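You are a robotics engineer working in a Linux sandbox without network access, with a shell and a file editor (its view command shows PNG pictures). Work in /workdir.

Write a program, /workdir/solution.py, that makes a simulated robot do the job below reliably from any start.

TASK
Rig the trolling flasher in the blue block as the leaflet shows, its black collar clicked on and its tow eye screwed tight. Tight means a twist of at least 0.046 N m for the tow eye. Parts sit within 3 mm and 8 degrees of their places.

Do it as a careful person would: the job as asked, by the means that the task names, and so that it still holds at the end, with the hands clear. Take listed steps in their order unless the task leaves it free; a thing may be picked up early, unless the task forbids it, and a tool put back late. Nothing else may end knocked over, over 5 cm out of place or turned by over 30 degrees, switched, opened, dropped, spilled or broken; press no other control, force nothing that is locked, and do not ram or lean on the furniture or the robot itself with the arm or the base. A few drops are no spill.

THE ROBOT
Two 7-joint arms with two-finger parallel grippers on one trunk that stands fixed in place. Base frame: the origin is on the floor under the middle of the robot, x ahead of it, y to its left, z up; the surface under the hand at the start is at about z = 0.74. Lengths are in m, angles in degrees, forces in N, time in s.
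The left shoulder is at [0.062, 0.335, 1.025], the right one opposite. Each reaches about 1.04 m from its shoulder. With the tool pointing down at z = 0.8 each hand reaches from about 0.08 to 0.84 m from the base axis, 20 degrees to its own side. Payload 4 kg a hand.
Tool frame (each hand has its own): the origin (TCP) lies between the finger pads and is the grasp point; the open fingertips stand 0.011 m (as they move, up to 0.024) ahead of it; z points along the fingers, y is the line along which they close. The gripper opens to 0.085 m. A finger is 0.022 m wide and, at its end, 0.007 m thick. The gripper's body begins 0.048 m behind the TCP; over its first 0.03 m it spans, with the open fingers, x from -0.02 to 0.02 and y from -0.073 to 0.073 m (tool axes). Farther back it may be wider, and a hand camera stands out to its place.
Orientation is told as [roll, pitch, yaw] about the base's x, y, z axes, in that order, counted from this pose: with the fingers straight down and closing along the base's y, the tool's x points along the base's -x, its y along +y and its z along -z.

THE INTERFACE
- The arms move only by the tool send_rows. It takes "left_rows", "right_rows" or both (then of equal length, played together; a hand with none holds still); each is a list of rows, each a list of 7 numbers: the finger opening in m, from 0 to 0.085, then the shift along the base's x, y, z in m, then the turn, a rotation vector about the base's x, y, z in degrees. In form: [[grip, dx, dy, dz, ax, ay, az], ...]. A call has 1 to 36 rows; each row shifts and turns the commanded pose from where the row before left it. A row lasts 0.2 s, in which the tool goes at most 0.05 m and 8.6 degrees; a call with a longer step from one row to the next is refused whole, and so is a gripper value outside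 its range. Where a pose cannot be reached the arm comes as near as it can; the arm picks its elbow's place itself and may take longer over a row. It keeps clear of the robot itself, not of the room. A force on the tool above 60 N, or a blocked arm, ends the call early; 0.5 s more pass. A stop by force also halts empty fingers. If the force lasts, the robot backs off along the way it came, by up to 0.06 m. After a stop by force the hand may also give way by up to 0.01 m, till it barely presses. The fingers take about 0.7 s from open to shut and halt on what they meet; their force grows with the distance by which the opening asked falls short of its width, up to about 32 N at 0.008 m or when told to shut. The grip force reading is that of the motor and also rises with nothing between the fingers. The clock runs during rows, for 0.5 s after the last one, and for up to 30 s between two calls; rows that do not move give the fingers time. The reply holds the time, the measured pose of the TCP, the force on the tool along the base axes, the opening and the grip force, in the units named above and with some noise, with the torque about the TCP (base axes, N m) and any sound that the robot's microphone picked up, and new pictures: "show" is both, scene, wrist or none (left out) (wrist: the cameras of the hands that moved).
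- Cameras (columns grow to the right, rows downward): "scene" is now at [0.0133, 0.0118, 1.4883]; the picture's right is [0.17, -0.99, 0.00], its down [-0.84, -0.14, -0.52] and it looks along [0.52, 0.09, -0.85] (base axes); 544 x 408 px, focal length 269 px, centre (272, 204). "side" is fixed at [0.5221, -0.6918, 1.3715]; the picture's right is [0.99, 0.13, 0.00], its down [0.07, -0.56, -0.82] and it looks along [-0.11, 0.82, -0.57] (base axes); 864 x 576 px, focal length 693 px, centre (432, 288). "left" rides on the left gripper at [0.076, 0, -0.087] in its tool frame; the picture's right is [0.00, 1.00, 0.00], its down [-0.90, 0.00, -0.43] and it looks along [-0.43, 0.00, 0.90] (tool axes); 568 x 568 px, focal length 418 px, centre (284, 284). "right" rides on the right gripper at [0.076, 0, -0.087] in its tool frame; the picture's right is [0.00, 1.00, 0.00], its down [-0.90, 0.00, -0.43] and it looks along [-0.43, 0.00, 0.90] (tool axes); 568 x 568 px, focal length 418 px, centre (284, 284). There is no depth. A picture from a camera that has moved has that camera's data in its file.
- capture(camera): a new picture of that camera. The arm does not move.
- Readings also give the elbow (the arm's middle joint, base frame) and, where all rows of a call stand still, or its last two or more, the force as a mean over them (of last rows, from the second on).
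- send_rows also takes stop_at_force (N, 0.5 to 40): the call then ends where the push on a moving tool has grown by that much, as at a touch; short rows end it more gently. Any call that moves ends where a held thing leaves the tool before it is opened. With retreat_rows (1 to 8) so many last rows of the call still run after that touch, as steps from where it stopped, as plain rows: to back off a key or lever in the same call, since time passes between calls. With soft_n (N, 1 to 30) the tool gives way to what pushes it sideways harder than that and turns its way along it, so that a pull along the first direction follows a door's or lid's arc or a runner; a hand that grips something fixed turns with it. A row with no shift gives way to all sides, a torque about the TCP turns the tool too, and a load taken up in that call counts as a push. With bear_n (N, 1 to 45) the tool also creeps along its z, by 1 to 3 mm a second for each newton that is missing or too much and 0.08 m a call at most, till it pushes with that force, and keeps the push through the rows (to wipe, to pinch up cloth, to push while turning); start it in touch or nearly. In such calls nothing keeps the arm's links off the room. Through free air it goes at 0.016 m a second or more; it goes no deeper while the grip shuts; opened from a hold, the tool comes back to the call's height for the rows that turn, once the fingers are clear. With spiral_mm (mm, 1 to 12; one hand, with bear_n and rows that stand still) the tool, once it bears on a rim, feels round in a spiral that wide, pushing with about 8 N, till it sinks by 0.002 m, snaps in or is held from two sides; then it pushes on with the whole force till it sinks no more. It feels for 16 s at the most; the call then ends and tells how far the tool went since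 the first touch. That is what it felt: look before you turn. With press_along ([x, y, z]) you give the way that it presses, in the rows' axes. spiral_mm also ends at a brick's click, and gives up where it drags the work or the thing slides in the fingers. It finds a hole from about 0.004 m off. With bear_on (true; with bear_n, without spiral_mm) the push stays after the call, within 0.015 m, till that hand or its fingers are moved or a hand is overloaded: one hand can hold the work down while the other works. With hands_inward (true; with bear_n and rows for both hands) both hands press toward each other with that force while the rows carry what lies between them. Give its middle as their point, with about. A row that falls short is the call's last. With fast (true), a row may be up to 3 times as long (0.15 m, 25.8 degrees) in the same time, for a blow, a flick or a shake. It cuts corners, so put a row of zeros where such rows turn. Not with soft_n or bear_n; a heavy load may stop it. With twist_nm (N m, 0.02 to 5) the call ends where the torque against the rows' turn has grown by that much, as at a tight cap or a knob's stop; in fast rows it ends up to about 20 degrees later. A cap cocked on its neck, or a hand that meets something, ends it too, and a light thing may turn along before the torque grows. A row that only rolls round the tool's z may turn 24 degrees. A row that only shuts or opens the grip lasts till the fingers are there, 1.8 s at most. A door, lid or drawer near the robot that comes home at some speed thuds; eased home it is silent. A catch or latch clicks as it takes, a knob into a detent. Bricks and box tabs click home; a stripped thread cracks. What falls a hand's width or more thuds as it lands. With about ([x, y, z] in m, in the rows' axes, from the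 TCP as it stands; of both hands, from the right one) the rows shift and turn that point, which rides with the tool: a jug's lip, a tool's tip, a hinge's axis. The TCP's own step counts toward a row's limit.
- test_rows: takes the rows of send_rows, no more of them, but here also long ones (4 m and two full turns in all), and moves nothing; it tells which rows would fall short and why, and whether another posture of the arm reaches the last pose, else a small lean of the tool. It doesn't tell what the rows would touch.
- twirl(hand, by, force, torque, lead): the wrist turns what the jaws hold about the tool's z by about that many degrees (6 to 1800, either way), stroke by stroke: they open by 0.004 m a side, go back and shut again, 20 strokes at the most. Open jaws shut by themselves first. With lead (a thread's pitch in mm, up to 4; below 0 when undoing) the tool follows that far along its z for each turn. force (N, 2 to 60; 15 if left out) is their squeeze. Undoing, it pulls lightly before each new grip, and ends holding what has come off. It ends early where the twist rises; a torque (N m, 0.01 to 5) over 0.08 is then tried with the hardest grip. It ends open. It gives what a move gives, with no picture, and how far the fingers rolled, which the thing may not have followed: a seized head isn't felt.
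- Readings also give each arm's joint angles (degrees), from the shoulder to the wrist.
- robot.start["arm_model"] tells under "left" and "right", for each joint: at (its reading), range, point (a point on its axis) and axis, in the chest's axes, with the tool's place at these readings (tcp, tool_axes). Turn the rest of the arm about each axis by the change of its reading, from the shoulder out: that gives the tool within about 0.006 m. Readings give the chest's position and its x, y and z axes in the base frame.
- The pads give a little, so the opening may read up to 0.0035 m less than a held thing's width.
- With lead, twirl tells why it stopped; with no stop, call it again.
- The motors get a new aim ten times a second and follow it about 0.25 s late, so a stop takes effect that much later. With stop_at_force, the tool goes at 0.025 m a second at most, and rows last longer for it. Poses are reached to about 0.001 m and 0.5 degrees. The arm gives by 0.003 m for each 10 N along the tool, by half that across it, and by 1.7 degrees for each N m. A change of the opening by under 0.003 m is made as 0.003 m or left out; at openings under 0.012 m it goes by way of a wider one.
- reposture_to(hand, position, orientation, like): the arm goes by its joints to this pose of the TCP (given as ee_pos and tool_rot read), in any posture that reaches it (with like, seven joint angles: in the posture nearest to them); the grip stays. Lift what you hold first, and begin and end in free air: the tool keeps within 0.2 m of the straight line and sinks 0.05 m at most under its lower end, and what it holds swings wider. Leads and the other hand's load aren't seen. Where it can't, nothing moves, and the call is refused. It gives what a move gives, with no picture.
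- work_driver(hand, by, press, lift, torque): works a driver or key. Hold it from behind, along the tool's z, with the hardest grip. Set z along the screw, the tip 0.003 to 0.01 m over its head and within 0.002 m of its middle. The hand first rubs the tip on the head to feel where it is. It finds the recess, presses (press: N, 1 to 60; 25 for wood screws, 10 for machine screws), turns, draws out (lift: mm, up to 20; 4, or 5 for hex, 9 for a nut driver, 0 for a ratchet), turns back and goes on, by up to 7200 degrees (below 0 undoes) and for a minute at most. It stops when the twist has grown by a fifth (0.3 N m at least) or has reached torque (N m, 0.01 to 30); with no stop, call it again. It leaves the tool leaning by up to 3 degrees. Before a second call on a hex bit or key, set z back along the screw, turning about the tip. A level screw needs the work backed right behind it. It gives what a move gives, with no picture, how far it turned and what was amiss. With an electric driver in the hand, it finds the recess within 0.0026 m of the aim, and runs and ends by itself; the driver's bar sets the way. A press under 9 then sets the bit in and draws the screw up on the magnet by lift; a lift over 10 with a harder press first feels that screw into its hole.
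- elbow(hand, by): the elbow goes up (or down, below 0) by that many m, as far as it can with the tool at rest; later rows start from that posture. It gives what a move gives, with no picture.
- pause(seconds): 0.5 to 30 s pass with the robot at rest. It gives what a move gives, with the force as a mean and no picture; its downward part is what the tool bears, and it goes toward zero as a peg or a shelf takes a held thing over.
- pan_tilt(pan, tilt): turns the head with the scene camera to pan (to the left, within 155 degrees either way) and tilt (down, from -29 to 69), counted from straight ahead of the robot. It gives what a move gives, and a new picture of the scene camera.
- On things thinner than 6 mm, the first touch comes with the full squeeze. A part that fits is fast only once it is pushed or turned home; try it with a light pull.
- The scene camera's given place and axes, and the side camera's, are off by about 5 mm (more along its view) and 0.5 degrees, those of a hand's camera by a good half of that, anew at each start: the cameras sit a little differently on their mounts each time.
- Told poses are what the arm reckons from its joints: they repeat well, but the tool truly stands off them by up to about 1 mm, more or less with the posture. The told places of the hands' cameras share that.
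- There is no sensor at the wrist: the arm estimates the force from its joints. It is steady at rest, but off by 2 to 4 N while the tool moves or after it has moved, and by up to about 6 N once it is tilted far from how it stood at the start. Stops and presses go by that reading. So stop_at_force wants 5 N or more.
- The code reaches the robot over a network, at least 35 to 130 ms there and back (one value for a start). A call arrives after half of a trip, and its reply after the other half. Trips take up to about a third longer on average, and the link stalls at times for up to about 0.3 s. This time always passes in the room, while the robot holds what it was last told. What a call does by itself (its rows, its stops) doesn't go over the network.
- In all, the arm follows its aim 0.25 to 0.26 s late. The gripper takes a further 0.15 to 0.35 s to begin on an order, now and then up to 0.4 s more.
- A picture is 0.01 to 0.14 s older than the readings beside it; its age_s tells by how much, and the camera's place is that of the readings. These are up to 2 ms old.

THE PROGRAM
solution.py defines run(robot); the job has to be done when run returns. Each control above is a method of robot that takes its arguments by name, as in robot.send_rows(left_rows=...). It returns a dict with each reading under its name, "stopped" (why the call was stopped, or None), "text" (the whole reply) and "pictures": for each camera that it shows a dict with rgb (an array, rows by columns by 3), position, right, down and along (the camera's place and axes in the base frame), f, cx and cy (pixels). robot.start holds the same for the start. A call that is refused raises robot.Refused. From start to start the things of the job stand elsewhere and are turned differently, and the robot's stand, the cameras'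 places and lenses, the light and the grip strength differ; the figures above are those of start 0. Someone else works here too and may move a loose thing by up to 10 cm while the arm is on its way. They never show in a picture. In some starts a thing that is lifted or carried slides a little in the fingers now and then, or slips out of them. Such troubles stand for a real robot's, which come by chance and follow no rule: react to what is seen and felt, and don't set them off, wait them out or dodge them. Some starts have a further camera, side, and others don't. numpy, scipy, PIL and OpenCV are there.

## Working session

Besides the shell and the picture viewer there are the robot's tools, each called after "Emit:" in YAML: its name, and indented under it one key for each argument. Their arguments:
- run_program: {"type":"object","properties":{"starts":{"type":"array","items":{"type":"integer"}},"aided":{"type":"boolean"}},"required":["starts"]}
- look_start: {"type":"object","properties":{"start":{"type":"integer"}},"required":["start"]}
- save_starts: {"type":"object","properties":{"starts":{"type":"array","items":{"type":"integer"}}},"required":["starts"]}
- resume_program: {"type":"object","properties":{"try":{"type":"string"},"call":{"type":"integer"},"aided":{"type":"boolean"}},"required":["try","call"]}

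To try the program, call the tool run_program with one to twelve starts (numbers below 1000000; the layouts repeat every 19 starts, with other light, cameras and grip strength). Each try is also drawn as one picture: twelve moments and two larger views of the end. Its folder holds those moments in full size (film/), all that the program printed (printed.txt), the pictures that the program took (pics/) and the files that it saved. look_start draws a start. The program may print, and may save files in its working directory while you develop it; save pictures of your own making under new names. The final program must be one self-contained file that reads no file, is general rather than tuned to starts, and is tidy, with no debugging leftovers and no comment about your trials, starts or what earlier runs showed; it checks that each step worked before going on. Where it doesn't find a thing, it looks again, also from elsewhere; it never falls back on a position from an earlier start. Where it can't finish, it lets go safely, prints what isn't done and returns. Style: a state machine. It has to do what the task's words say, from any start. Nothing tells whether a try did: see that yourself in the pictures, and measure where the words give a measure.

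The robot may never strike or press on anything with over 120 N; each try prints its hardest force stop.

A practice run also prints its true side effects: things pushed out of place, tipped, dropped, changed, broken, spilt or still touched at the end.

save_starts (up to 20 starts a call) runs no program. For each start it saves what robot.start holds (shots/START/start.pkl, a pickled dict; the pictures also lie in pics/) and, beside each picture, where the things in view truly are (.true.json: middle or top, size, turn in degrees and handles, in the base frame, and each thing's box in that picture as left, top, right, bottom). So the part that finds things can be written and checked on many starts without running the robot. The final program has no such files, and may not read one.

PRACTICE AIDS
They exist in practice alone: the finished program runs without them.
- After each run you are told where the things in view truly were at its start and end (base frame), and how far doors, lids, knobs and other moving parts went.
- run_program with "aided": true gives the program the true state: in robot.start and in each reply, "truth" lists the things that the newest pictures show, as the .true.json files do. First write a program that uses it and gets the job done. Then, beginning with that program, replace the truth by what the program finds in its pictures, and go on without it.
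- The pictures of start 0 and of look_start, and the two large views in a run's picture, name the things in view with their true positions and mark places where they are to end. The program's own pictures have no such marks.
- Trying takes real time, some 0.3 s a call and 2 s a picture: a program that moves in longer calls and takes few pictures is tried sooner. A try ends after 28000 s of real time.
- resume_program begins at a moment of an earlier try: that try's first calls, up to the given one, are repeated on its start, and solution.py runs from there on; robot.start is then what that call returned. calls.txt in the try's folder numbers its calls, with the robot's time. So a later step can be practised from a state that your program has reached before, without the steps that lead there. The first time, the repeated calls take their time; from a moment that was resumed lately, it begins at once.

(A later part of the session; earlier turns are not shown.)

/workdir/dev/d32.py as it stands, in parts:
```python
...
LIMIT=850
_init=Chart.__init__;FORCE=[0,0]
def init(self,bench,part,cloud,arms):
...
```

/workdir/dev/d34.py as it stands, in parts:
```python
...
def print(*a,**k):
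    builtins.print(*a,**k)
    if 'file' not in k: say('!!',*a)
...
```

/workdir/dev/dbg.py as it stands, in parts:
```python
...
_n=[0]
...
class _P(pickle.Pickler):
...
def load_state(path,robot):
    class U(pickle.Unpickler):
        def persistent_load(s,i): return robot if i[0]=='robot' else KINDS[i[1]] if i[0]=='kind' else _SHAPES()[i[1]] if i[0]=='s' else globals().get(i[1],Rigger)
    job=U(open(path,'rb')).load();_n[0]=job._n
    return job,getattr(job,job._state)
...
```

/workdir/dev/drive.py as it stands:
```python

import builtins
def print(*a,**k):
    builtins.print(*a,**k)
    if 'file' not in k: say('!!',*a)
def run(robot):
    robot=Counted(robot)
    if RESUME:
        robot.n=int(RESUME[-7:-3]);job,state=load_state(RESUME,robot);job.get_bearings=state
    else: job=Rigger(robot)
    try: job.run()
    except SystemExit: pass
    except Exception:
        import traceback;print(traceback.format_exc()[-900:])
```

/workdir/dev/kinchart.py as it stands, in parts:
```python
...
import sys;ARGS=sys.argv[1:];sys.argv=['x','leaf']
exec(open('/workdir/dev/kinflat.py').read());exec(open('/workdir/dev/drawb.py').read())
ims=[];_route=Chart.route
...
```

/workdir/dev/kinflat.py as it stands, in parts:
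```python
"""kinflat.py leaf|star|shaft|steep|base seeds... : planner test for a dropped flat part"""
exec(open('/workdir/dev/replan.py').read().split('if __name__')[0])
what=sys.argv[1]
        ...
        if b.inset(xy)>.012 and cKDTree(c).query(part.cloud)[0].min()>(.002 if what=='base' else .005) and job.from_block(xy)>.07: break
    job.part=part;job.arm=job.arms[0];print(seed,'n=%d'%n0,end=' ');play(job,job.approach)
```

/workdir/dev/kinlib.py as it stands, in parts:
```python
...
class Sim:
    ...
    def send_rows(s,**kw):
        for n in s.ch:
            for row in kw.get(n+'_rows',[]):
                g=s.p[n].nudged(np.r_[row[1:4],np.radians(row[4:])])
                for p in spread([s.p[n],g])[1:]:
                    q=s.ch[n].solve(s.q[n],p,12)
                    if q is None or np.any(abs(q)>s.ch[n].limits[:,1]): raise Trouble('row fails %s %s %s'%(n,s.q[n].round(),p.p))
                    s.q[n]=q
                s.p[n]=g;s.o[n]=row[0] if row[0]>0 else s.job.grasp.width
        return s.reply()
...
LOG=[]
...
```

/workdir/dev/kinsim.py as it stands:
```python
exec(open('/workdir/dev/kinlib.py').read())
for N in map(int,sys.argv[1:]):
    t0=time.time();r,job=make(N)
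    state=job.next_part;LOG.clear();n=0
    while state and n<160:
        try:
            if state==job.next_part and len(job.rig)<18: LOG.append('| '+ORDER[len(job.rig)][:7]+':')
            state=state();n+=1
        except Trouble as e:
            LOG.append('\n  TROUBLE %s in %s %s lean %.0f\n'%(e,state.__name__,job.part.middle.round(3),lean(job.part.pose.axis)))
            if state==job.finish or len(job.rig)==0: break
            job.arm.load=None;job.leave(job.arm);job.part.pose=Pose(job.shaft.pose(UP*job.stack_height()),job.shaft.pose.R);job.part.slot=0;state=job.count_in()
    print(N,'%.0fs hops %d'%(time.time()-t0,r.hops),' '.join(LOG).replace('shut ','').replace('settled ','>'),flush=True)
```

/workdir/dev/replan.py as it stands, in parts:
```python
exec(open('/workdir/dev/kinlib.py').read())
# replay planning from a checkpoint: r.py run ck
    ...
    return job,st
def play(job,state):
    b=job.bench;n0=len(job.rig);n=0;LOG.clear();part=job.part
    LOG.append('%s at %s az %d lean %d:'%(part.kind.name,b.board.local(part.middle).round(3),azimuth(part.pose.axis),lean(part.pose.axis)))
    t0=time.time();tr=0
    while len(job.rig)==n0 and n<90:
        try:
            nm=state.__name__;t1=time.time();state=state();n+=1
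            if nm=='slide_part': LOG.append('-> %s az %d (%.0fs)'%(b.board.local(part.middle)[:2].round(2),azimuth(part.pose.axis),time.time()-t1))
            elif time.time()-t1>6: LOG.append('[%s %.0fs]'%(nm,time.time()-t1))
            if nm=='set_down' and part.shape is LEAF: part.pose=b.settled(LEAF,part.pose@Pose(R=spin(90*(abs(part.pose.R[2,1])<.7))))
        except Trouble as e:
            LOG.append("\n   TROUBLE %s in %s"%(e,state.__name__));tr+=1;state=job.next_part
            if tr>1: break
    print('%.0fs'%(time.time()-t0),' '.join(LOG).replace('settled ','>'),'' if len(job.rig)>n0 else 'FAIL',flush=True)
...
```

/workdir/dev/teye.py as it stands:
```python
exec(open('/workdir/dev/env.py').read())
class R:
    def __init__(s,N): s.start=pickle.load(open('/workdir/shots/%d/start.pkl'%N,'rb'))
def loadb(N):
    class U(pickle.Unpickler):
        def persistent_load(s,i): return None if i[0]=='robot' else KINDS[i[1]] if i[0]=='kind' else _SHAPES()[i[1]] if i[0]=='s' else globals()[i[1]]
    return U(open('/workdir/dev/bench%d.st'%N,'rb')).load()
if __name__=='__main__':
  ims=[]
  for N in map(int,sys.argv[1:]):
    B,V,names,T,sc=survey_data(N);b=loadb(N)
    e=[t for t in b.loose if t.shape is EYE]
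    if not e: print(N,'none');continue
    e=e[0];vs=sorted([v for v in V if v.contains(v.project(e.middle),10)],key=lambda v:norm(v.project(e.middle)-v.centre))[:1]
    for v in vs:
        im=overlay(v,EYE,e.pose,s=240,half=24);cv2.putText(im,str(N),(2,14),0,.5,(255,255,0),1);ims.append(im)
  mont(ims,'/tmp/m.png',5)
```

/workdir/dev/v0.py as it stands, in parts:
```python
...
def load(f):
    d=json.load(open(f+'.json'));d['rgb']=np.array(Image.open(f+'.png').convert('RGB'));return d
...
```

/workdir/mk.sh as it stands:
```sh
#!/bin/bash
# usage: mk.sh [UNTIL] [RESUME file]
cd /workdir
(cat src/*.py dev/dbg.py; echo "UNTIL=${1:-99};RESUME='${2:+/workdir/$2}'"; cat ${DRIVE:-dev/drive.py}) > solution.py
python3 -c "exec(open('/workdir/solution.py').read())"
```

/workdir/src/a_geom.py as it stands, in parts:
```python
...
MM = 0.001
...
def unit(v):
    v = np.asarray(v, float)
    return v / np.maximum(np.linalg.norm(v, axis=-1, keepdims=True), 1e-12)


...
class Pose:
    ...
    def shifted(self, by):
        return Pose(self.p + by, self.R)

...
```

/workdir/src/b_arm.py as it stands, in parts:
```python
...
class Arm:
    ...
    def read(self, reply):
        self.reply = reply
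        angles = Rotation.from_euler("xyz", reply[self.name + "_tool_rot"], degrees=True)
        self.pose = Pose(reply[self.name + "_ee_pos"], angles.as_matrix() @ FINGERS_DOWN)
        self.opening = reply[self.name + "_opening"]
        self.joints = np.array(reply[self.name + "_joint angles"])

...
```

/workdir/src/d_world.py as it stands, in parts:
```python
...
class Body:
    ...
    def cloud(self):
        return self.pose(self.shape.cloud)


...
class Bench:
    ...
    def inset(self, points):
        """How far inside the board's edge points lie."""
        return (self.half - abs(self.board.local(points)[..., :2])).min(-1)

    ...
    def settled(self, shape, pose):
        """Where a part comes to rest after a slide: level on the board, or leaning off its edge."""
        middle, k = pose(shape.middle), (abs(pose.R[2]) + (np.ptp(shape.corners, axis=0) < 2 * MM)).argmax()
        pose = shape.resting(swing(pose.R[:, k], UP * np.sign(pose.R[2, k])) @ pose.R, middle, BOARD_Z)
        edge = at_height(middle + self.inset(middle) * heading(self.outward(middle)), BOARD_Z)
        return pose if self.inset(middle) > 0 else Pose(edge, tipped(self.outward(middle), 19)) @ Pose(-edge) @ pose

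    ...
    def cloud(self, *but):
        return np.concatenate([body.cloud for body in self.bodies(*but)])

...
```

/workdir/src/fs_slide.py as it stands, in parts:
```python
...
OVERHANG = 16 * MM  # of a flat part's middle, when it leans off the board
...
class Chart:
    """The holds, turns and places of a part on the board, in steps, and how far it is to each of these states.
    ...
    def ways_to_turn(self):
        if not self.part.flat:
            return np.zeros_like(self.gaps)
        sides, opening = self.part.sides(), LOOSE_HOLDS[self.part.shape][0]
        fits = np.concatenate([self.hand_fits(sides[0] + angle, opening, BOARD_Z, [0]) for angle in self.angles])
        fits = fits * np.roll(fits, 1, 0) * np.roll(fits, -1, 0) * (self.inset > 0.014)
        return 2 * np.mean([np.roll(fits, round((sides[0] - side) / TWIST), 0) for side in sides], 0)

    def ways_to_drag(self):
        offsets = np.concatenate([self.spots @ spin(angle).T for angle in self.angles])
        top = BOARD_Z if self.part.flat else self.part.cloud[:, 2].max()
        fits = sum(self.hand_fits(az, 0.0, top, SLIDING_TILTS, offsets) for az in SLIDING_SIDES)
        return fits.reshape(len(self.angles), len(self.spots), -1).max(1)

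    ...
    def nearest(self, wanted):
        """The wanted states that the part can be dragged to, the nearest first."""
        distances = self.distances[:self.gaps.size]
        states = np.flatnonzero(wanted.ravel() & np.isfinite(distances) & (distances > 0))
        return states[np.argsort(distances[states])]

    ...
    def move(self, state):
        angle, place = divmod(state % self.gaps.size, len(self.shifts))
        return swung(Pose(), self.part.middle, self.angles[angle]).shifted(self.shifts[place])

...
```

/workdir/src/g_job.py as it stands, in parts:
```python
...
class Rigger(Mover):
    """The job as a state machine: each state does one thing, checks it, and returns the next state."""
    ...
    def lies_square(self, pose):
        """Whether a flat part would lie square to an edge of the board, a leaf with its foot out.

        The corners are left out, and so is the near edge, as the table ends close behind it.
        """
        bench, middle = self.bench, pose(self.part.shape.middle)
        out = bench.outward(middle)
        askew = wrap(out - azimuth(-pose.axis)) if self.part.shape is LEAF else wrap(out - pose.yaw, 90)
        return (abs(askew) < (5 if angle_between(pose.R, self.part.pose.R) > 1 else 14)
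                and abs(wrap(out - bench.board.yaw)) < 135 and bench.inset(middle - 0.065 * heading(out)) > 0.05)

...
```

```bash
cd /workdir; python3 - <<'EOF'
s=open('dev/dbg.py').read()
s=s.replace("job=U(open(path,'rb')).load();_n[0]=job._n","job=U(open(path,'rb')).load();_n[0]=job._n;job.__dict__.setdefault('handled',[])")
open('dev/dbg.py','w').write(s)
s=open('dev/replan.py').read()
s=s.replace("def play(job,state):","""_wipe=Rigger.wipe
def wipe(self,path,force):
    self.lastpath=path;LOG.append('<%s %d>'%('shove' if len(path)==2 and force==3 and self.arm.grip==0 else 'turn' if force==3 else 'drag',len(path)));_wipe(self,path,force)
Rigger.wipe=wipe
def survey(self):
    p=self.part
    if p not in self.bench.loose:
        d=self.lastpath[-1].p-self.lastpath[0].p;p.pose=self.bench.settled(p.shape,p.pose.shifted(d-.011*unit(d)));p.measured=False;self.bench.loose.append(p)
    return self.approach
Rigger.survey=survey
def play(job,state):""")
open('dev/replan.py','w').write(s)
s=open('dev/kinlib.py').read()
s=s.replace("s.o[n]=row[0] if row[0]>0 else s.job.grasp.width","s.o[n]=row[0] if row[0]>0 else s.job.grasp.width*(sys._getframe(3).f_code.co_name!='lead') if s.job.grasp and (s.job.arms[n=='left'].load or sys._getframe(3).f_code.co_name in('take','pinch_tip')) else 0.")
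open('dev/kinlib.py','w').write(s)
EOF
export OMP_NUM_THREADS=1; (timeout 500 python3 dev/kinflat.py leaf 0 1 2 3 4 5 6 7 > /tmp/a.txt 2>&1 &  timeout 500 python3 dev/kinflat.py base 0 1 2 3 4 5 > /tmp/b.txt 2>&1; wait); cat /tmp/a.txt /tmp/b.txt
```

```text
0 n=12 127s leaf at [ 0.056 -0.085  0.   ] az 5 lean 89: -> [ 0.06 -0.08] az 5 (2s) [approach 6s] shut r(74,52) set down r(80,53) <shove 2> touch r(-29,0) -> [ 0.06 -0.08] az 5 (4s) -> [ 0.05 -0.08] az 5 (3s) shut r(-24,51) set down r(-19,49) <shove 2> touch r(-59,0) -> [ 0.05 -0.08] az 5 (3s) -> [ 0.04 -0.08] az 5 (2s) shut r(-19,51) set down r(-19,50) <shove 2> touch r(-29,0) -> [ 0.04 -0.08] az 5 (3s) -> [ 0.03 -0.08] az 5 (2s) shut r(-19,51) set down r(-21,53) 
   TROUBLE the leaf does not come to lie as it should in approach <shove 2> touch r(-29,0) -> [ 0.03 -0.08] az 5 (4s) -> [ 0.02 -0.08] az 5 (3s) [approach 7s] shut r(89,51) set down r(108,49) <shove 2> touch r(89,11) -> [ 0.02 -0.08] az 5 (3s) -> [ 0.03 -0.08] az 5 (2s) shut r(83,51) set down r(78,53) <shove 2> touch r(90,25) -> [ 0.03 -0.08] az 5 (3s) -> [ 0.04 -0.08] az 5 (3s) shut r(78,51) set down r(80,49) <shove 2> touch r(90,25) -> [ 0.04 -0.08] az 5 (3s) -> [ 0.05 -0.08] az 5 (2s) 
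   TROUBLE the green bead does not come to lie as it should in approach FAIL
1 n=12 67s leaf at [ 0.05  -0.104  0.   ] az 57 lean 89: -> [ 0.05 -0.1 ] az 57 (2s) [approach 6s] [approach 7s] shut r(-15,52) set down r(103,49) <shove 2> touch r(60,0) -> [ 0.05 -0.1 ] az 57 (5s) -> [ 0.06 -0.1 ] az 57 (3s) [approach 13s] [approach 12s] shut l(87,-7) set down l(33,61) <shove 2> touch r(30,0) -> [ 0.06 -0.1 ] az 57 (4s) 
   TROUBLE there is no way to slide the leaf in slide_part <shove 2> touch r(60,0) -> [ 0.07 -0.1 ] az 57 (4s) 
   TROUBLE there is no way to slide the leaf in slide_part FAIL
2 n=12 10s leaf at [ 0.128 -0.092  0.   ] az 38 lean 89: 
   TROUBLE there is no way to slide the leaf in slide_part <shove 2> touch r(0,0) -> [ 0.13 -0.09] az 38 (4s) 
   TROUBLE there is no way to slide the leaf in slide_part FAIL
3 n=12 129s leaf at [-0.027 -0.167  0.   ] az -150 lean 89: -> [-0.03 -0.17] az -150 (3s) shut r(104,51) set down r(99,49) <shove 2> touch r(60,0) -> [-0.03 -0.17] az -150 (5s) -> [-0.02 -0.17] az -150 (2s) [approach 7s] [approach 8s] shut r(-27,-7) set down r(-7,61) <shove 2> touch r(0,0) -> [-0.02 -0.17] az -150 (5s) -> [-0.01 -0.17] az -150 (2s) shut l(-90,51) set down l(-79,49) <shove 2> touch r(0,0) -> [-0.01 -0.17] az -150 (5s) -> [ 0.   -0.17] az -150 (2s) shut r(179,0) set down r(113,-1) 
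   TROUBLE the leaf does not come to lie as it should in approach <shove 2> touch r(90,0) -> [ 0.   -0.17] az -150 (5s) -> [ 0.   -0.18] az -150 (2s) shut r(98,51) set down r(109,49) <shove 2> touch r(60,0) -> [ 0.   -0.18] az -150 (5s) -> [ 0.01 -0.18] az -150 (2s) shut r(94,51) set down r(108,49) <shove 2> touch r(60,0) -> [ 0.01 -0.18] az -150 (4s) -> [ 0.02 -0.18] az -150 (2s) shut r(93,51) set down r(108,49) <shove 2> touch r(60,0) -> [ 0.02 -0.18] az -150 (3s) -> [ 0.03 -0.17] az -150 (2s) 
   TROUBLE the green bead does not come to lie as it should in approach FAIL
4 n=12 62s leaf at [ 0.079 -0.097  0.   ] az -176 lean 89: -> [ 0.08 -0.1 ] az -176 (3s) [approach 10s] [approach 10s] shut r(75,51) set down r(97,49) <shove 2> touch r(89,0) -> [ 0.08 -0.1 ] az -176 (4s) -> [ 0.07 -0.1 ] az -176 (2s) [approach 7s] [approach 6s] shut r(13,-7) set down r(-7,61) <shove 2> touch r(0,0) -> [ 0.07 -0.1 ] az -176 (4s) 
   TROUBLE there is no way to slide the leaf in slide_part <shove 2> touch r(0,0) -> [ 0.08 -0.1 ] az -176 (4s) 
   TROUBLE there is no way to slide the leaf in slide_part FAIL
5 n=12 69s leaf at [ 0.031 -0.134  0.   ] az -72 lean 89: -> [ 0.03 -0.13] az -72 (3s) [approach 9s] [approach 9s] shut r(59,52) set down r(102,49) <shove 2> touch r(89,0) -> [ 0.03 -0.13] az -72 (4s) -> [ 0.04 -0.13] az -72 (3s) shut l(-90,51) set down l(-66,49) <shove 2> touch l(-59,0) -> [ 0.04 -0.13] az -72 (4s) -> [ 0.04 -0.14] az -72 (3s) [approach 6s] shut l(2,-7) inward 20 l(2,-7) set down l(-114,61) <shove 2> touch l(-59,0) -> [ 0.04 -0.14] az -72 (4s) 
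   TROUBLE there is no way to slide the leaf in slide_part <shove 2> touch l(-59,0) -> [ 0.04 -0.15] az -72 (3s) 
   TROUBLE the leaf does not come to lie as it should in approach FAIL
6 n=12 34s leaf at [ 0.137 -0.234  0.   ] az 134 lean 89: -> [ 0.14 -0.23] az 134 (2s) [approach 8s] [approach 8s] shut r(9,-7) set down r(-3,61) <shove 2> touch r(0,0) -> [ 0.14 -0.23] az 134 (3s) 
   TROUBLE there is no way to slide the leaf in slide_part <shove 2> touch r(0,0) -> [ 0.13 -0.22] az 134 (3s) 
   TROUBLE there is no way to slide the leaf in slide_part FAIL
0 n=12 130s leaf at [ 0.074 -0.162  0.006] az -179 lean 89: <shove 2> touch r(0,0) -> [ 0.07 -0.16] az -179 (3s) -> [ 0.05 -0.14] az -179 (2s) [approach 6s] [approach 6s] shut r(74,52) set down r(108,53) <shove 2> touch r(89,0) -> [ 0.05 -0.14] az -179 (3s) -> [ 0.04 -0.14] az -179 (3s) [approach 6s] shut r(153,-7) set down r(55,61) <shove 2> touch r(60,0) -> [ 0.04 -0.14] az -179 (4s) -> [ 0.05 -0.14] az -179 (2s) shut r(89,51) set down r(86,49) <shove 2> touch r(89,0) -> [ 0.05 -0.14] az -179 (3s) -> [ 0.04 -0.14] az -179 (3s) 
   TROUBLE the red bead does not come to lie as it should in approach <shove 2> touch r(89,0) -> [ 0.04 -0.14] az -179 (3s) -> [ 0.05 -0.14] az -179 (3s) shut r(86,51) set down r(86,49) <shove 2> touch r(89,0) -> [ 0.05 -0.14] az -179 (3s) -> [ 0.04 -0.14] az -179 (2s) shut r(86,52) set down r(86,49) <shove 2> touch r(89,0) -> [ 0.04 -0.14] az -179 (3s) -> [ 0.05 -0.14] az -179 (3s) shut r(86,51) set down r(86,49) <shove 2> touch r(89,0) -> [ 0.05 -0.14] az -179 (3s) -> [ 0.04 -0.14] az -179 (2s) 
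   TROUBLE the red bead does not come to lie as it should in approach FAIL
1 n=12 16s leaf at [ 0.074 -0.208  0.006] az 2 lean 89: -> [ 0.07 -0.21] az 2 (2s) shut l(-90,51) set down l(-104,49) 
   TROUBLE there is no way to slide the leaf in slide_part 
   TROUBLE there is no way to slide the leaf in slide_part FAIL
2 n=12 31s leaf at [ 0.07  -0.208  0.006] az 178 lean 89: -> [ 0.07 -0.21] az 178 (3s) shut r(-34,-7) set down r(105,61) -> [ 0.07 -0.21] az 178 (2s) shut r(89,51) set down r(99,49) 
   TROUBLE there is no way to slide the leaf in slide_part 
   TROUBLE there is no way to slide the leaf in slide_part FAIL
3 n=12 56s leaf at [ 0.07  -0.208  0.006] az -1 lean 89: -> [ 0.07 -0.21] az -1 (3s) [approach 8s] [approach 8s] shut r(-27,-8) set down r(-8,61) -> [ 0.07 -0.21] az -1 (3s) shut r(-45,51) set down r(-6,50) -> [ 0.07 -0.21] az -1 (2s) shut r(179,0) set down r(113,-1) -> [ 0.07 -0.21] az -1 (3s) shut r(89,52) set down r(101,49) 
   TROUBLE there is no way to slide the leaf in slide_part 
   TROUBLE there is no way to slide the leaf in slide_part FAIL
4 n=12 57s leaf at [ 0.08  -0.207  0.006] az -172 lean 89: -> [ 0.08 -0.21] az -172 (2s) shut r(13,-7) set down r(-7,61) -> [ 0.08 -0.21] az -172 (2s) [approach 10s] [approach 9s] shut r(75,51) set down r(97,49) -> [ 0.08 -0.21] az -172 (2s) shut r(72,52) set down r(142,49) 
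   TROUBLE there is no way to slide the leaf in slide_part 
   TROUBLE there is no way to slide the leaf in slide_part FAIL
5 n=12 32s leaf at [ 0.089 -0.207  0.006] az -6 lean 89: -> [ 0.09 -0.21] az -6 (2s) [approach 10s] [approach 9s] shut r(59,52) set down r(102,49) 
   TROUBLE there is no way to slide the leaf in slide_part 
   TROUBLE there is no way to slide the leaf in slide_part FAIL
```

```bash
cd /workdir; cat > /tmp/t1.py <<'EOF'
import sys
sys.argv=['x','leaf','2']
src=open('/workdir/dev/kinflat.py').read().replace("play(job,job.approach)","pass")
exec(src)
ch=Chart(b,part,b.cloud(part),job.arms);ch.survey()
print(ch.states.shape,np.isfinite(ch.tolls).reshape(2,-1).mean(1),np.isfinite(ch.distances).reshape(2,-1).mean(1))
w=(ch.inset<MM-OVERHANG)&(ch.gaps>.012);print(w.sum(),len(ch.nearest(w)),ch.inset.min())
print(ch.ways_to_drag().shape,ch.ways_to_turn().shape,ch.ways_to_drag().max(),ch.ways_to_turn().max())
print(sum(job.lies_square(ch.move(s)@part.pose) for s in ch.nearest(w)))
EOF
python3 /tmp/t1.py; diff dev/bak/src_032/fs_slide.py src/fs_slide.py | head -150
```

```text
2 n=12 (2, 36, 35, 81) [0.638  0.3662] [0.6361 0.3662]
6181 2186 -0.016000000315540386
(36, 2835) (36, 2835) 103 2.0
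0
5,7c5,7
< OVERHANG = 14 * MM  # of a flat part's middle, when it leans off the board
< STRIDE, TWIST = 10 * MM, 10  # a part follows a turn of the fingertips only while it travels: so far for so many degrees
< APART, TOGETHER = 0.048, 0.004  # the openings with which the fingertips turn a part, or just drag it
---
> OVERHANG = 16 * MM  # of a flat part's middle, when it leans off the board
> STRIDE, TWIST = 10 * MM, 10
> LOOSE_HOLDS = {LEAF: (0.0345, 14), STAR: (0.066, 6)}  # the opening round a flat part, and the degrees of play in it
9c9
< DRAGGING_SIDES = range(0, 360, 30)
---
> SLIDING_SIDES = range(0, 360, 30)
33c33
<     """The turns and places of a part on the board, in steps, and how far it is to slide it to each of these states.
---
>     """The holds, turns and places of a part on the board, in steps, and how far it is to each of these states.
35c35,36
<     Tight spots count as longer, and so do those at the board's edge and those where the hand has little choice.
---
>     In the first hold the shut fingertips stand on the part and drag it. In the second they stand on the board to both
>     sides of it and turn it. Tight spots count as longer, and so do those where the hand has little choice.
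43,44c44,46
<         self.angles = np.arange(0, 360 if part.flat else 1, TWIST)
<         self.states = np.arange(len(self.angles) * len(self.shifts)).reshape(-1, *map(len, lines))
---
>         self.angles = np.arange(0.0, 360 if part.flat else 1, TWIST)
>         self.angles[1:] += wrap(bench.board.yaw - part.sides()[0], TWIST)
>         self.states = np.arange(2 * len(self.angles) * len(self.shifts)).reshape(2, -1, *map(len, lines))
46c48
<         self.cloud = cloud[cloud[:, 2] > (part.middle[2] + 3 * MM if part.flat else part.cloud[:, 2].max())]
---
>         self.cloud = cloud[cloud[:, 2] > (BOARD_Z + 3 * MM if part.flat else part.cloud[:, 2].max())]
48c50
<         turning = self.ways_to_turn()
---
>         choice = np.array([self.ways_to_drag() / 10, self.ways_to_turn()])
50,51c52
<             tolls = 1 + 3 * (self.inset < 0.015) + 8 * MM / np.clip(self.gaps + MM, 0, None)
<             self.tolls = tolls + 4 / (turning + self.ways_to_drag() / 10), tolls + 0.2 + 4 / turning
---
>             self.tolls = (1 + 2 * (self.inset < 0.025) + 8 * MM / np.clip(self.gaps + MM, 0, None) + 3 / choice).ravel()
55c56
<         """In each state, the gap round the part. What it lies on or against just now does not count."""
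---
>         """In each state, the gap round the part. What it lies against just now does not count."""
66,76c67,70
<         """Where fingertips that are together may stand on the part, from its middle."""
<         part, spots = self.part, [[0, 0, 0]]
<         if part.flat:
<             spots += [[0, 0, 0.025], [0, 0, -0.025]] if part.shape is LEAF else list(circle(4) * 0.032)
<         return spots @ part.pose.R.T * [1, 1, 0]
< 
<     def turning_sides(self):
<         """Where the hand's camera may be when both fingertips stand apart on the part."""
<         if self.part.shape is LEAF:
<             return azimuth(self.part.pose.axis) + np.array([90, -90])
<         return self.angles
---
>         """Where the shut fingertips may stand on the part, from its middle."""
>         spots = [0.027 * heading(az) for az in self.part.sides() if self.part.flat]
>         spots += [0.032 * heading(az + 45) for az in self.part.sides() if self.part.shape is STAR]
>         return np.array([np.zeros(3), *spots])
78,79c72,73
<     def hand_fits(self, az, opening, offsets=np.zeros((1, 3))):
<         """With how many tilts the hand can touch the part at each place, at some offsets from its middle."""
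---
>     def hand_fits(self, az, opening, height, tilts, offsets=np.zeros((1, 3))):
>         """With how many tilts the hand can touch down at each place, at some offsets from the part's middle."""
82,84c76,78
<         for tilt in SLIDING_TILTS:
<             tool = touching(at_height(self.part.middle, self.part.cloud[:, 2].max()), az, tilt, opening)
<             reached = np.any([abs(norm(arm.chain.wrist(tool) + self.shifts) - 0.51) < 0.19 for arm in self.arms], axis=0)
---
>         for tilt in tilts:
>             tool = touching(at_height(self.part.middle, height), az, tilt, opening)
>             reached = np.any([abs(norm(arm.chain.wrist(tool) + self.shifts) - 0.51) < 0.19 for arm in self.arms], 0)
86,87c80
<         tips = np.array([[1], [-1]]) * heading(az + 90) * opening / 2
<         return count * (self.bench.inset(self.part.middle + shifts + tips[:, None, None]).max(0) > 4 * MM)
---
>         return count * (self.bench.inset(self.part.middle + shifts) > 5 * MM)
92,94c85,88
<         sides = self.turning_sides()
<         fits = np.concatenate([self.hand_fits(sides[0] + angle, APART) for angle in self.angles])
<         return sum(np.roll(fits, round((sides[0] - side) / TWIST), 0) for side in sides) * 2 / len(sides)
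---
>         sides, opening = self.part.sides(), LOOSE_HOLDS[self.part.shape][0]
>         fits = np.concatenate([self.hand_fits(sides[0] + angle, opening, BOARD_Z, [0]) for angle in self.angles])
>         fits = fits * np.roll(fits, 1, 0) * np.roll(fits, -1, 0) * (self.inset > 0.014)
>         return 2 * np.mean([np.roll(fits, round((sides[0] - side) / TWIST), 0) for side in sides], 0)
98c92,93
<         fits = sum(self.hand_fits(az, TOGETHER, offsets) for az in DRAGGING_SIDES)
---
>         top = BOARD_Z if self.part.flat else self.part.cloud[:, 2].max()
>         fits = sum(self.hand_fits(az, 0.0, top, SLIDING_TILTS, offsets) for az in SLIDING_SIDES)
102,109c97,108
<         """Works out the distances, on ways that avoid some states."""
<         start, edges = self.states.ravel(), []
<         for step in itertools.product((-1, 0, 1), repeat=3):
<             end = np.roll(self.states, step, (0, 1, 2)).ravel()
<             lengths = norm(self.shifts[end % len(self.shifts)] - self.shifts[start % len(self.shifts)]) / STRIDE
<             tolls = self.tolls[abs(step[0])].ravel()[end]
<             open_way = np.isfinite(tolls) & (0.9 * abs(step[0]) < lengths) & (lengths < 1.5) & ~np.isin(end, barred)
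<             edges.append((lengths[open_way] * tolls[open_way], start[open_way], end[open_way]))
---
>         """Works out the distances, on ways that avoid some states. Close to the edge, they lead only in or out."""
>         start, edges, count = self.states.ravel(), [], len(self.shifts)
>         drags = [(0, 0, *step) for step in itertools.product((-1, 0, 1), repeat=2) if any(step)]
>         for step in [(1, 0, 0, 0), (0, 1, 0, 0), (0, -1, 0, 0), *drags]:
>             end = np.roll(self.states, step, (0, 1, 2, 3)).ravel()
>             lengths = norm(self.shifts[end % count] - self.shifts[start % count])
>             inset, inward = self.inset[end % count], self.inset[end % count] - self.inset[start % count]
>             open_way = (self.turns(end) == bool(step[1])) | bool(step[0])
>             open_way &= (inset > 0.01) | (inward > 0.5 * lengths) | (inward < -0.9 * lengths)
>             open_way &= np.isfinite(self.tolls[end]) & (lengths < 1.5 * STRIDE) & ~np.isin(end, barred)
>             costs = (lengths[open_way] / STRIDE + 0.5 * abs(step[1])) * self.tolls[end[open_way]] + 15 * step[0]
>             edges.append((costs + 1e-6, start[open_way], end[open_way]))
111,112c110,115
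<         self.distances, self.previous = dijkstra(csr_matrix((costs, ends), (len(start),) * 2),
<                                                  indices=norm(self.shifts).argmin(), return_predecessors=True)
---
>         here = norm(self.shifts).argmin() + np.array([0, len(start) // 2])
>         self.distances, self.previous, _ = dijkstra(csr_matrix((costs, ends), (len(start),) * 2), indices=here,
>                                                     return_predecessors=True, min_only=True)
> 
>     def turns(self, state):
>         return state >= self.gaps.size
115,117c118,121
<         """The wanted states that can be got to, the nearest first."""
<         states = np.flatnonzero(wanted.ravel() & np.isfinite(self.distances) & (self.distances > 0))
<         return states[np.argsort(self.distances[states])]
---
>         """The wanted states that the part can be dragged to, the nearest first."""
>         distances = self.distances[:self.gaps.size]
>         states = np.flatnonzero(wanted.ravel() & np.isfinite(distances) & (distances > 0))
>         return states[np.argsort(distances[states])]
127c131
<         angle, place = divmod(state, len(self.shifts))
---
>         angle, place = divmod(state % self.gaps.size, len(self.shifts))
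128a133,189
> 
>     def stretches(self, route):
>         """The first moves of a route, as many as can be made in one hold and without a look, then ever fewer."""
>         count = len(list(itertools.takewhile(lambda state: self.turns(state) == self.turns(route[0]), route)))
>         count = min(20, count - 5 * (count == len(route) > 8))
>         while count:
>             yield [Pose(), *map(self.move, route[:count])]
>             count = int(0.7 * count)
> 
```

```bash
cd /workdir; sed -i 's/bench.inset(middle - 0.065 \* heading(out)) > 0.05/bench.inset(middle - 0.07 * heading(out)) > 0.05/' src/g_job.py; export OMP_NUM_THREADS=1; (timeout 550 python3 dev/kinflat.py leaf 0 1 2 3 4 5 6 7 8 9 10 11 > /tmp/a.txt 2>&1 &  timeout 550 python3 dev/kinflat.py base 0 1 2 3 4 5 6 7 > /tmp/b.txt 2>&1; wait); cat /tmp/a.txt /tmp/b.txt
```

```text
0 n=12 20s leaf at [ 0.056 -0.085  0.   ] az 5 lean 89: <drag 7> touch r(-59,0) -> [ 0.02 -0.14] az 5 (5s) <turn 10> touch r(5,0) -> [ 0.02 -0.14] az 89 (4s) <drag 21> touch r(59,0) -> [ 0.02 -0.34] az 89 (3s) <drag 7> touch r(60,0) -> [ 0.02 -0.4 ] az 89 (3s) shut r(89,-3) in 1.0 r(89,68) shut r(179,-7) in 1.0 r(0,-7) 
1 n=12 21s leaf at [ 0.05  -0.104  0.   ] az 57 lean 89: <turn 5> touch r(-122,0) -> [ 0.05 -0.1 ] az 89 (4s) <drag 21> touch r(-29,0) -> [ 0.02 -0.3 ] az 89 (4s) <drag 6> touch r(-29,0) -> [ 0.02 -0.35] az 89 (4s) <drag 6> touch r(-29,0) -> [ 0.02 -0.4 ] az 89 (3s) shut r(-90,3) in 1.0 r(-90,-68) shut r(179,-7) in 1.0 r(0,-7) 
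2 n=12 32s leaf at [ 0.128 -0.092  0.   ] az 38 lean 89: <drag 2> touch r(-29,0) -> [ 0.12 -0.09] az 38 (5s) <drag 2> touch r(-29,0) -> [ 0.13 -0.1 ] az 38 (6s) <turn 16> touch r(38,0) -> [ 0.13 -0.1 ] az 179 (6s) <drag 6> touch r(89,0) -> [ 0.17 -0.12] az 179 (6s) shut r(0,10) in 1.0 r(-94,-59) shut r(175,-7) in 1.0 r(0,-8) 
3 n=12 17s leaf at [-0.027 -0.167  0.   ] az -150 lean 89: <drag 16> touch r(0,0) -> [-0.03 -0.32] az -150 (4s) <turn 14> touch r(29,0) -> [-0.03 -0.32] az 89 (4s) <drag 9> touch r(-59,0) -> [-0.03 -0.4 ] az 89 (4s) shut r(-90,3) in 1.0 r(-90,-68) shut r(179,-7) in 1.0 r(0,-8) 
4 n=12 20s leaf at [ 0.079 -0.097  0.   ] az -176 lean 89: <drag 5> touch r(0,0) -> [ 0.12 -0.1 ] az -176 (6s) <drag 6> touch r(0,0) -> [ 0.17 -0.1 ] az -175 (6s) shut r(3,11) in 1.0 r(-90,-59) shut r(0,-8) in 1.0 r(0,-8) 
5 n=12 27s leaf at [ 0.031 -0.134  0.   ] az -72 lean 89: <turn 13> touch l(-72,0) -> [ 0.03 -0.13] az 179 (7s) <drag 10> touch r(0,0) -> [ 0.12 -0.14] az 179 (6s) <drag 6> touch r(0,0) -> [ 0.17 -0.14] az 179 (6s) shut r(0,11) in 1.0 r(-92,-60) shut r(177,-7) in 1.0 r(0,-7) 
6 n=12 21s leaf at [ 0.137 -0.234  0.   ] az 134 lean 89: <drag 9> touch r(0,0) -> [ 0.13 -0.15] az 134 (5s) <turn 7> touch r(-45,0) -> [ 0.13 -0.15] az 179 (5s) <drag 5> touch r(0,11) -> [ 0.17 -0.16] az 179 (5s) shut r(0,19) in 1.0 r(-89,-51) shut r(-179,-7) in 1.0 r(0,-7) 
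7 n=12 31s leaf at [-0.034 -0.158  0.   ] az -133 lean 89: <turn 7> touch r(46,0) -> [-0.03 -0.16] az 179 (7s) <drag 16> touch r(-29,0) -> [ 0.12 -0.1 ] az 179 (7s) <drag 6> touch r(-29,0) -> [ 0.16 -0.1 ] az 179 (7s) shut r(0,11) in 1.0 r(-89,-60) shut r(-179,-7) in 1.0 r(0,-8) 
8 n=12 15s leaf at [ 0.019 -0.22   0.   ] az -76 lean 89: <drag 14> touch r(-59,0) -> [ 0.01 -0.35] az -76 (4s) <turn 19> touch r(-76,0) -> [ 0.01 -0.35] az 89 (3s) <drag 6> touch r(59,0) -> [ 0.01 -0.4 ] az 89 (4s) shut r(89,-2) in 1.0 r(89,67) shut r(0,-8) in 1.0 r(0,-7) 
9 n=12 34s leaf at [ 0.058 -0.111  0.   ] az -80 lean 89: <drag 3> touch r(-29,0) -> [ 0.04 -0.13] az -80 (6s) <turn 12> touch r(-80,0) -> [ 0.04 -0.13] az -179 (6s) <drag 12> touch r(59,12) -> [ 0.14 -0.12] az -179 (6s) <drag 6> touch r(60,0) -> [ 0.17 -0.14] az -179 (6s) shut r(0,11) in 1.0 r(-94,-59) shut r(-4,-8) in 1.0 r(0,-8) 
10 n=12 16s leaf at [ 0.017 -0.125  0.   ] az 52 lean 89: <turn 6> touch r(-127,0) -> [ 0.02 -0.13] az 90 (4s) <drag 21> touch r(-29,0) -> [-0.07 -0.33] az 90 (4s) <drag 8> touch r(-59,0) -> [-0.07 -0.39] az 90 (4s) shut r(-89,10) in 1.0 r(-87,-59) shut r(2,-7) in 1.0 r(0,-8) 
11 n=12 28s leaf at [ 0.13  -0.132  0.   ] az 10 lean 89: <drag 2> touch r(0,0) -> [ 0.13 -0.14] az 10 (6s) <turn 19> touch r(10,0) -> [ 0.13 -0.14] az 179 (6s) <drag 5> touch r(-59,0) -> [ 0.17 -0.14] az 179 (6s) shut r(0,10) in 1.0 r(-89,-60) shut r(-179,-7) in 1.0 r(0,-7) 
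0 n=12 23s leaf at [ 0.074 -0.162  0.006] az -179 lean 89: <shove 2> touch r(0,0) -> [ 0.07 -0.16] az -179 (3s) <drag 5> touch r(0,0) -> [ 0.01 -0.15] az -179 (3s) <turn 11> touch r(0,0) -> [ 0.01 -0.15] az 89 (3s) <drag 21> touch r(-29,0) -> [ 0.01 -0.35] az 89 (3s) <drag 6> touch r(-29,0) -> [ 0.01 -0.4 ] az 89 (3s) shut r(-90,3) in 1.0 r(-90,-68) shut r(179,-7) in 1.0 r(0,-7) 
1 n=12 23s leaf at [ 0.074 -0.208  0.006] az 2 lean 89: <drag 7> touch r(0,12) -> [ 0.01 -0.22] az 2 (5s) <turn 11> touch r(2,0) -> [ 0.01 -0.22] az 89 (4s) <drag 14> touch r(59,0) -> [ 0.01 -0.35] az 89 (4s) <drag 6> touch r(60,0) -> [ 0.01 -0.4 ] az 89 (4s) shut r(89,-3) in 1.0 r(88,68) shut r(-1,-8) in 1.0 r(0,-7) 
2 n=12 8s leaf at [ 0.07  -0.208  0.006] az 178 lean 89: <drag 6> touch r(0,12) -> [ 0.12 -0.21] az 178 (5s) shut r(178,-9) in 1.0 r(88,80) shut r(-1,-8) in 1.0 r(0,-8) 
3 n=12 19s leaf at [ 0.07  -0.208  0.006] az -1 lean 89: <drag 7> touch r(0,0) -> [ 0.01 -0.22] az -1 (4s) <turn 11> touch r(-1,0) -> [ 0.01 -0.22] az 89 (3s) <drag 14> touch r(60,0) -> [ 0.01 -0.35] az 89 (3s) <drag 6> touch r(60,0) -> [ 0.01 -0.4 ] az 89 (3s) shut r(89,-3) in 1.0 r(89,67) shut r(179,-7) in 1.0 r(0,-8) 
4 n=12 10s leaf at [ 0.08  -0.207  0.006] az -172 lean 89: <drag 5> touch r(0,0) -> [ 0.12 -0.21] az -172 (4s) shut r(-172,-9) in 1.0 r(89,79) shut r(0,-8) in 1.0 r(0,-8) 
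5 n=12 27s leaf at [ 0.089 -0.207  0.006] az -6 lean 89: <drag 3> touch r(0,0) -> [ 0.11 -0.21] az -6 (7s) shut r(-6,0) set down r(-12,2) <turn 12> touch r(-12,0) -> [-0.03 -0.14] az 89 (4s) <drag 21> touch r(89,0) -> [-0.03 -0.34] az 89 (4s) <drag 7> touch r(60,0) -> [-0.03 -0.4 ] az 89 (4s) shut r(89,-3) in 1.0 r(90,67) shut r(-179,-7) in 1.0 r(0,-7) 
6 n=12 21s leaf at [ 0.068 -0.208  0.006] az -177 lean 89: <drag 7> touch r(0,0) -> [ 0.01 -0.23] az -177 (4s) <turn 11> touch r(2,0) -> [ 0.01 -0.23] az 89 (4s) <drag 13> touch r(-59,0) -> [ 0.01 -0.35] az 89 (4s) <drag 6> touch r(-59,0) -> [ 0.01 -0.4 ] az 89 (4s) shut r(-90,2) in 1.0 r(-89,-67) shut r(0,-8) in 1.0 r(0,-7) 
7 n=12 24s leaf at [ 0.068 -0.208  0.006] az 1 lean 89: <drag 7> touch r(0,0) -> [ 0.01 -0.22] az 1 (4s) <turn 11> touch r(1,0) -> [ 0.01 -0.22] az 89 (4s) <drag 14> touch r(60,-11) -> [ 0.01 -0.35] az 89 (4s) <drag 6> touch r(60,-11) -> [ 0.01 -0.4 ] az 89 (4s) shut r(89,-3) in 1.0 r(88,67) shut r(-1,-8) in 1.0 r(0,-8) 
```

```bash
cd /workdir; python3 - <<'EOF'
s=open('dev/d32.py').read();s=s[:s.index('_init=Chart.__init__')]
open('dev/d37.py','w').write(s)
open('dev/d38.py','w').write(s+'''
_adv=advance
def advance(self,why):
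    _adv(self,why);raise SystemExit
''')
EOF
export OMP_NUM_THREADS=1; for x in 201:0053 202:0056 203:0055 205:0057 208:0076; do timeout 200 python3 dev/replan.py 032_start${x%:*} ck_${x#*:}.st; done > /tmp/a.txt 2>&1 &
timeout 500 python3 dev/kinflat.py star 0 1 2 3 4 5 6 7 8 9 > /tmp/b.txt 2>&1; wait; cat /tmp/a.txt /tmp/b.txt
```

```text
26s tow eye at [ 0.182 -0.236 -0.012] az -128 lean 92: [approach 11s] [approach 10s] shut r(-128,-7) set down r(103,61) shut r(-89,-31) in 22.5 r(90,58) 
19s core tube at [ 0.09  -0.125  0.025] az 169 lean 0: [approach 8s] [approach 7s] shut r(-15,52) set down r(100,49) shut l(-90,-32) in 22.5 l(-90,58) 
79s leaf at [ 0.1   -0.161  0.001] az -43 lean 90: <drag 3> touch r(60,12) -> [ 0.12 -0.16] az -43 (25s) <drag 5> touch r(0,12) -> [ 0.12 -0.12] az -43 (21s) <drag 14> touch r(89,-37) -> [ 0.   -0.14] az -43 (6s) <turn 15> touch r(-43,0) -> [ 0.   -0.14] az 90 (5s) <drag 21> touch r(60,0) -> [-0.07 -0.34] az 90 (6s) <drag 7> touch r(30,-24) -> [-0.07 -0.4 ] az 90 (5s) shut r(90,4) in 1.0 r(90,76) shut r(-179,-8) in 1.0 r(0,-7) 
   TROUBLE the leaf does not come to lie as it should in approach shut r(-90,-32) in 22.5 r(90,57) 
5s leaf at [ 0.027 -0.176  0.002] az 3 lean 90: shut r(3,0) set down r(-10,2) shut r(-89,-31) in 22.5 r(90,58) 
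29s leaf at [-0.104 -0.107  0.003] az -39 lean 90: <turn 15> touch r(-39,0) -> [-0.1  -0.11] az 90 (6s) <drag 21> touch r(89,0) -> [-0.05 -0.31] az 90 (5s) <drag 5> touch r(60,-11) -> [-0.05 -0.35] az 90 (5s) <drag 6> touch r(60,-11) -> [-0.05 -0.4 ] az 90 (5s) shut r(90,-2) in 1.0 r(90,68) shut r(0,-8) in 1.0 r(0,-8) 
   TROUBLE the leaf does not come to lie as it should in approach shut r(-89,-31) in 22.5 r(90,58) 
0 n=4 25s disc star at [ 0.005  0.26  -0.   ] az 0 lean 0: <drag 4> touch l(-59,0) -> [-0.02  0.27] az 53 (6s) <turn 6> touch l(-41,0) -> [-0.02  0.27] az 73 (6s) <drag 9> touch l(29,0) -> [-0.02  0.35] az 0 (6s) <drag 6> touch l(30,0) -> [-0.02  0.39] az 89 (6s) shut l(89,32) >l(0,52) 
1 n=4 20s disc star at [ 0.084  0.227 -0.   ] az 0 lean 0: <turn 6> touch l(38,0) -> [0.08 0.23] az 53 (6s) <drag 7> touch l(0,0) -> [0.12 0.26] az 0 (6s) <drag 6> touch l(0,0) -> [0.16 0.27] az 0 (7s) shut l(0,32) >l(0,52) 
2 n=4 20s disc star at [ 0.067  0.157 -0.   ] az 0 lean 0: <turn 5> touch l(-28,0) -> [0.07 0.16] az 53 (7s) <drag 20> touch l(0,0) -> [0.12 0.35] az 0 (6s) <drag 6> touch l(0,0) -> [0.1  0.39] az 89 (6s) shut l(89,32) >l(0,51) 
3 n=4 20s disc star at [-0.047  0.305 -0.   ] az 0 lean 0: <turn 6> touch l(38,0) -> [-0.05  0.31] az 53 (6s) <drag 5> touch l(30,0) -> [-0.05  0.35] az 0 (6s) <drag 6> touch l(30,0) -> [-0.05  0.39] az 89 (6s) shut l(89,32) >l(-90,52) 
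4 n=4 25s disc star at [ 0.051  0.183 -0.   ] az 0 lean 0: <turn 7> touch l(-43,0) -> [0.05 0.18] az 53 (6s) <drag 14> touch l(-89,0) -> [0.12 0.29] az 0 (6s) <drag 6> touch l(-89,0) -> [0.16 0.3 ] az 0 (6s) shut l(0,32) >l(-89,52) 
5 n=4 24s disc star at [ 0.029  0.239 -0.   ] az 0 lean 0: <drag 3> touch l(-59,0) -> [0.03 0.22] az 53 (5s) <turn 7> touch l(-46,0) -> [0.03 0.22] az 76 (6s) <drag 10> touch l(0,0) -> [0.12 0.22] az 0 (6s) <drag 6> touch l(0,0) -> [0.16 0.22] az 0 (6s) shut l(0,32) >l(-90,52) 
6 n=4 20s disc star at [-0.013  0.137 -0.   ] az 0 lean 0: <turn 6> touch r(52,0) -> [-0.01  0.14] az 53 (6s) <drag 21> touch l(0,0) -> [-0.02  0.34] az 0 (6s) <drag 7> touch l(59,0) -> [-0.02  0.39] az 89 (6s) shut l(89,32) >l(-90,51) 
7 n=4 2s disc star at [ 0.061  0.165 -0.   ] az 0 lean 0: shut l(-11,0) back l(-60,0) shut l(-150,51) >l(-89,51) 
8 n=4 13s disc star at [ 0.123  0.229 -0.   ] az 0 lean 0: <turn 5> touch l(28,0) -> [0.12 0.23] az 53 (6s) <drag 6> touch l(0,0) -> [0.16 0.23] az 0 (6s) shut l(0,33) >l(-90,51) 
9 n=4 12s disc star at [ 0.13   0.207 -0.   ] az 0 lean 0: <turn 5> touch l(32,0) -> [0.13 0.21] az 53 (6s) <drag 9> touch l(0,0) -> [0.16 0.26] az 0 (6s) shut l(0,33) >l(0,51) 
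```

```bash
cd /workdir; DRIVE=dev/d38.py ./mk.sh 99 runs/032_start208/ck_0076.st; ls runs/032_start20[1235]/ck_00[5]*
```

```text
runs/032_start201/ck_0053.st
runs/032_start201/ck_0059.st
runs/032_start202/ck_0052.st
runs/032_start202/ck_0056.st
runs/032_start203/ck_0051.st
runs/032_start203/ck_0055.st
runs/032_start205/ck_0054.st
runs/032_start205/ck_0057.st
```

Emit:
resume_program:
  try: "032_start208"
  call: 76
  aided: true

```text
start 208: the program ran to its end; ended at 715 s after 181 calls; force stops 0; side effects: none; picture: runs/037_start208/film.png
truly, at the start (base frame, m): green rig bead middle [0.294, 0.319, 0.763], turned 123.0 degrees; star bush middle [0.348, 0.219, 0.767], turned 19.0 degrees; disc star middle [0.49, 0.35, 0.779], turned -90.0 degrees; red rig bead middle [0.388, 0.353, 0.763], turned -158.0 degrees; leaf carrier middle [0.542, 0.227, 0.775], turned -117.0 degrees; core tube middle [0.525, -0.065, 0.783], turned -90.0 degrees; rotor leaf middle [0.511, -0.125, 0.804], turned 0.0 degrees; rotor leaf middle [0.511, -0.17, 0.804], turned 0.0 degrees; rotor leaf middle [0.511, -0.215, 0.804], turned 0.0 degrees; rotor leaf middle [0.511, -0.26, 0.804], turned 0.0 degrees; leaf hood middle [0.312, -0.271, 0.767], turned 89.0 degrees; red rig bead middle [0.412, -0.063, 0.763], turned -78.0 degrees; nose cone middle [0.34, -0.16, 0.766], turned -90.0 degrees; green rig bead middle [0.471, -0.092, 0.763], turned -45.0 degrees; flasher shaft middle [0.4, 0.074, 0.772], turned 0.0 degrees; star collar middle [0.412, 0.3, 0.762], turned -96.0 degrees
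truly, at the end (base frame, m): keel weight middle [0.317, 0.431, 0.766], turned -28.0 degrees; green rig bead middle [0.294, 0.319, 0.763], turned 123.0 degrees; star bush middle [0.348, 0.219, 0.767], turned 19.0 degrees; disc star middle [0.49, 0.35, 0.779], turned -90.0 degrees; red rig bead middle [0.388, 0.353, 0.763], turned -158.0 degrees; leaf carrier middle [0.542, 0.227, 0.775], turned -117.0 degrees; core tube middle [0.525, -0.065, 0.783], turned -90.0 degrees; rotor leaf middle [0.511, -0.125, 0.804], turned 0.0 degrees; rotor leaf middle [0.511, -0.17, 0.804], turned 0.0 degrees; rotor leaf middle [0.511, -0.215, 0.804], turned 0.0 degrees; rotor leaf middle [0.51, -0.26, 0.804], turned 0.0 degrees; leaf hood middle [0.312, -0.271, 0.767], turned 89.0 degrees; red rig bead middle [0.412, -0.063, 0.763], turned -78.0 degrees; nose cone middle [0.34, -0.16, 0.766], turned -90.0 degrees; green rig bead middle [0.471, -0.092, 0.763], turned -45.0 degrees; flasher shaft middle [0.4, 0.074, 0.772], turned 0.0 degrees
Step 1: the leaf does not come to lie as it should.
EXPERIMENT leaf fell back t 715.2
```

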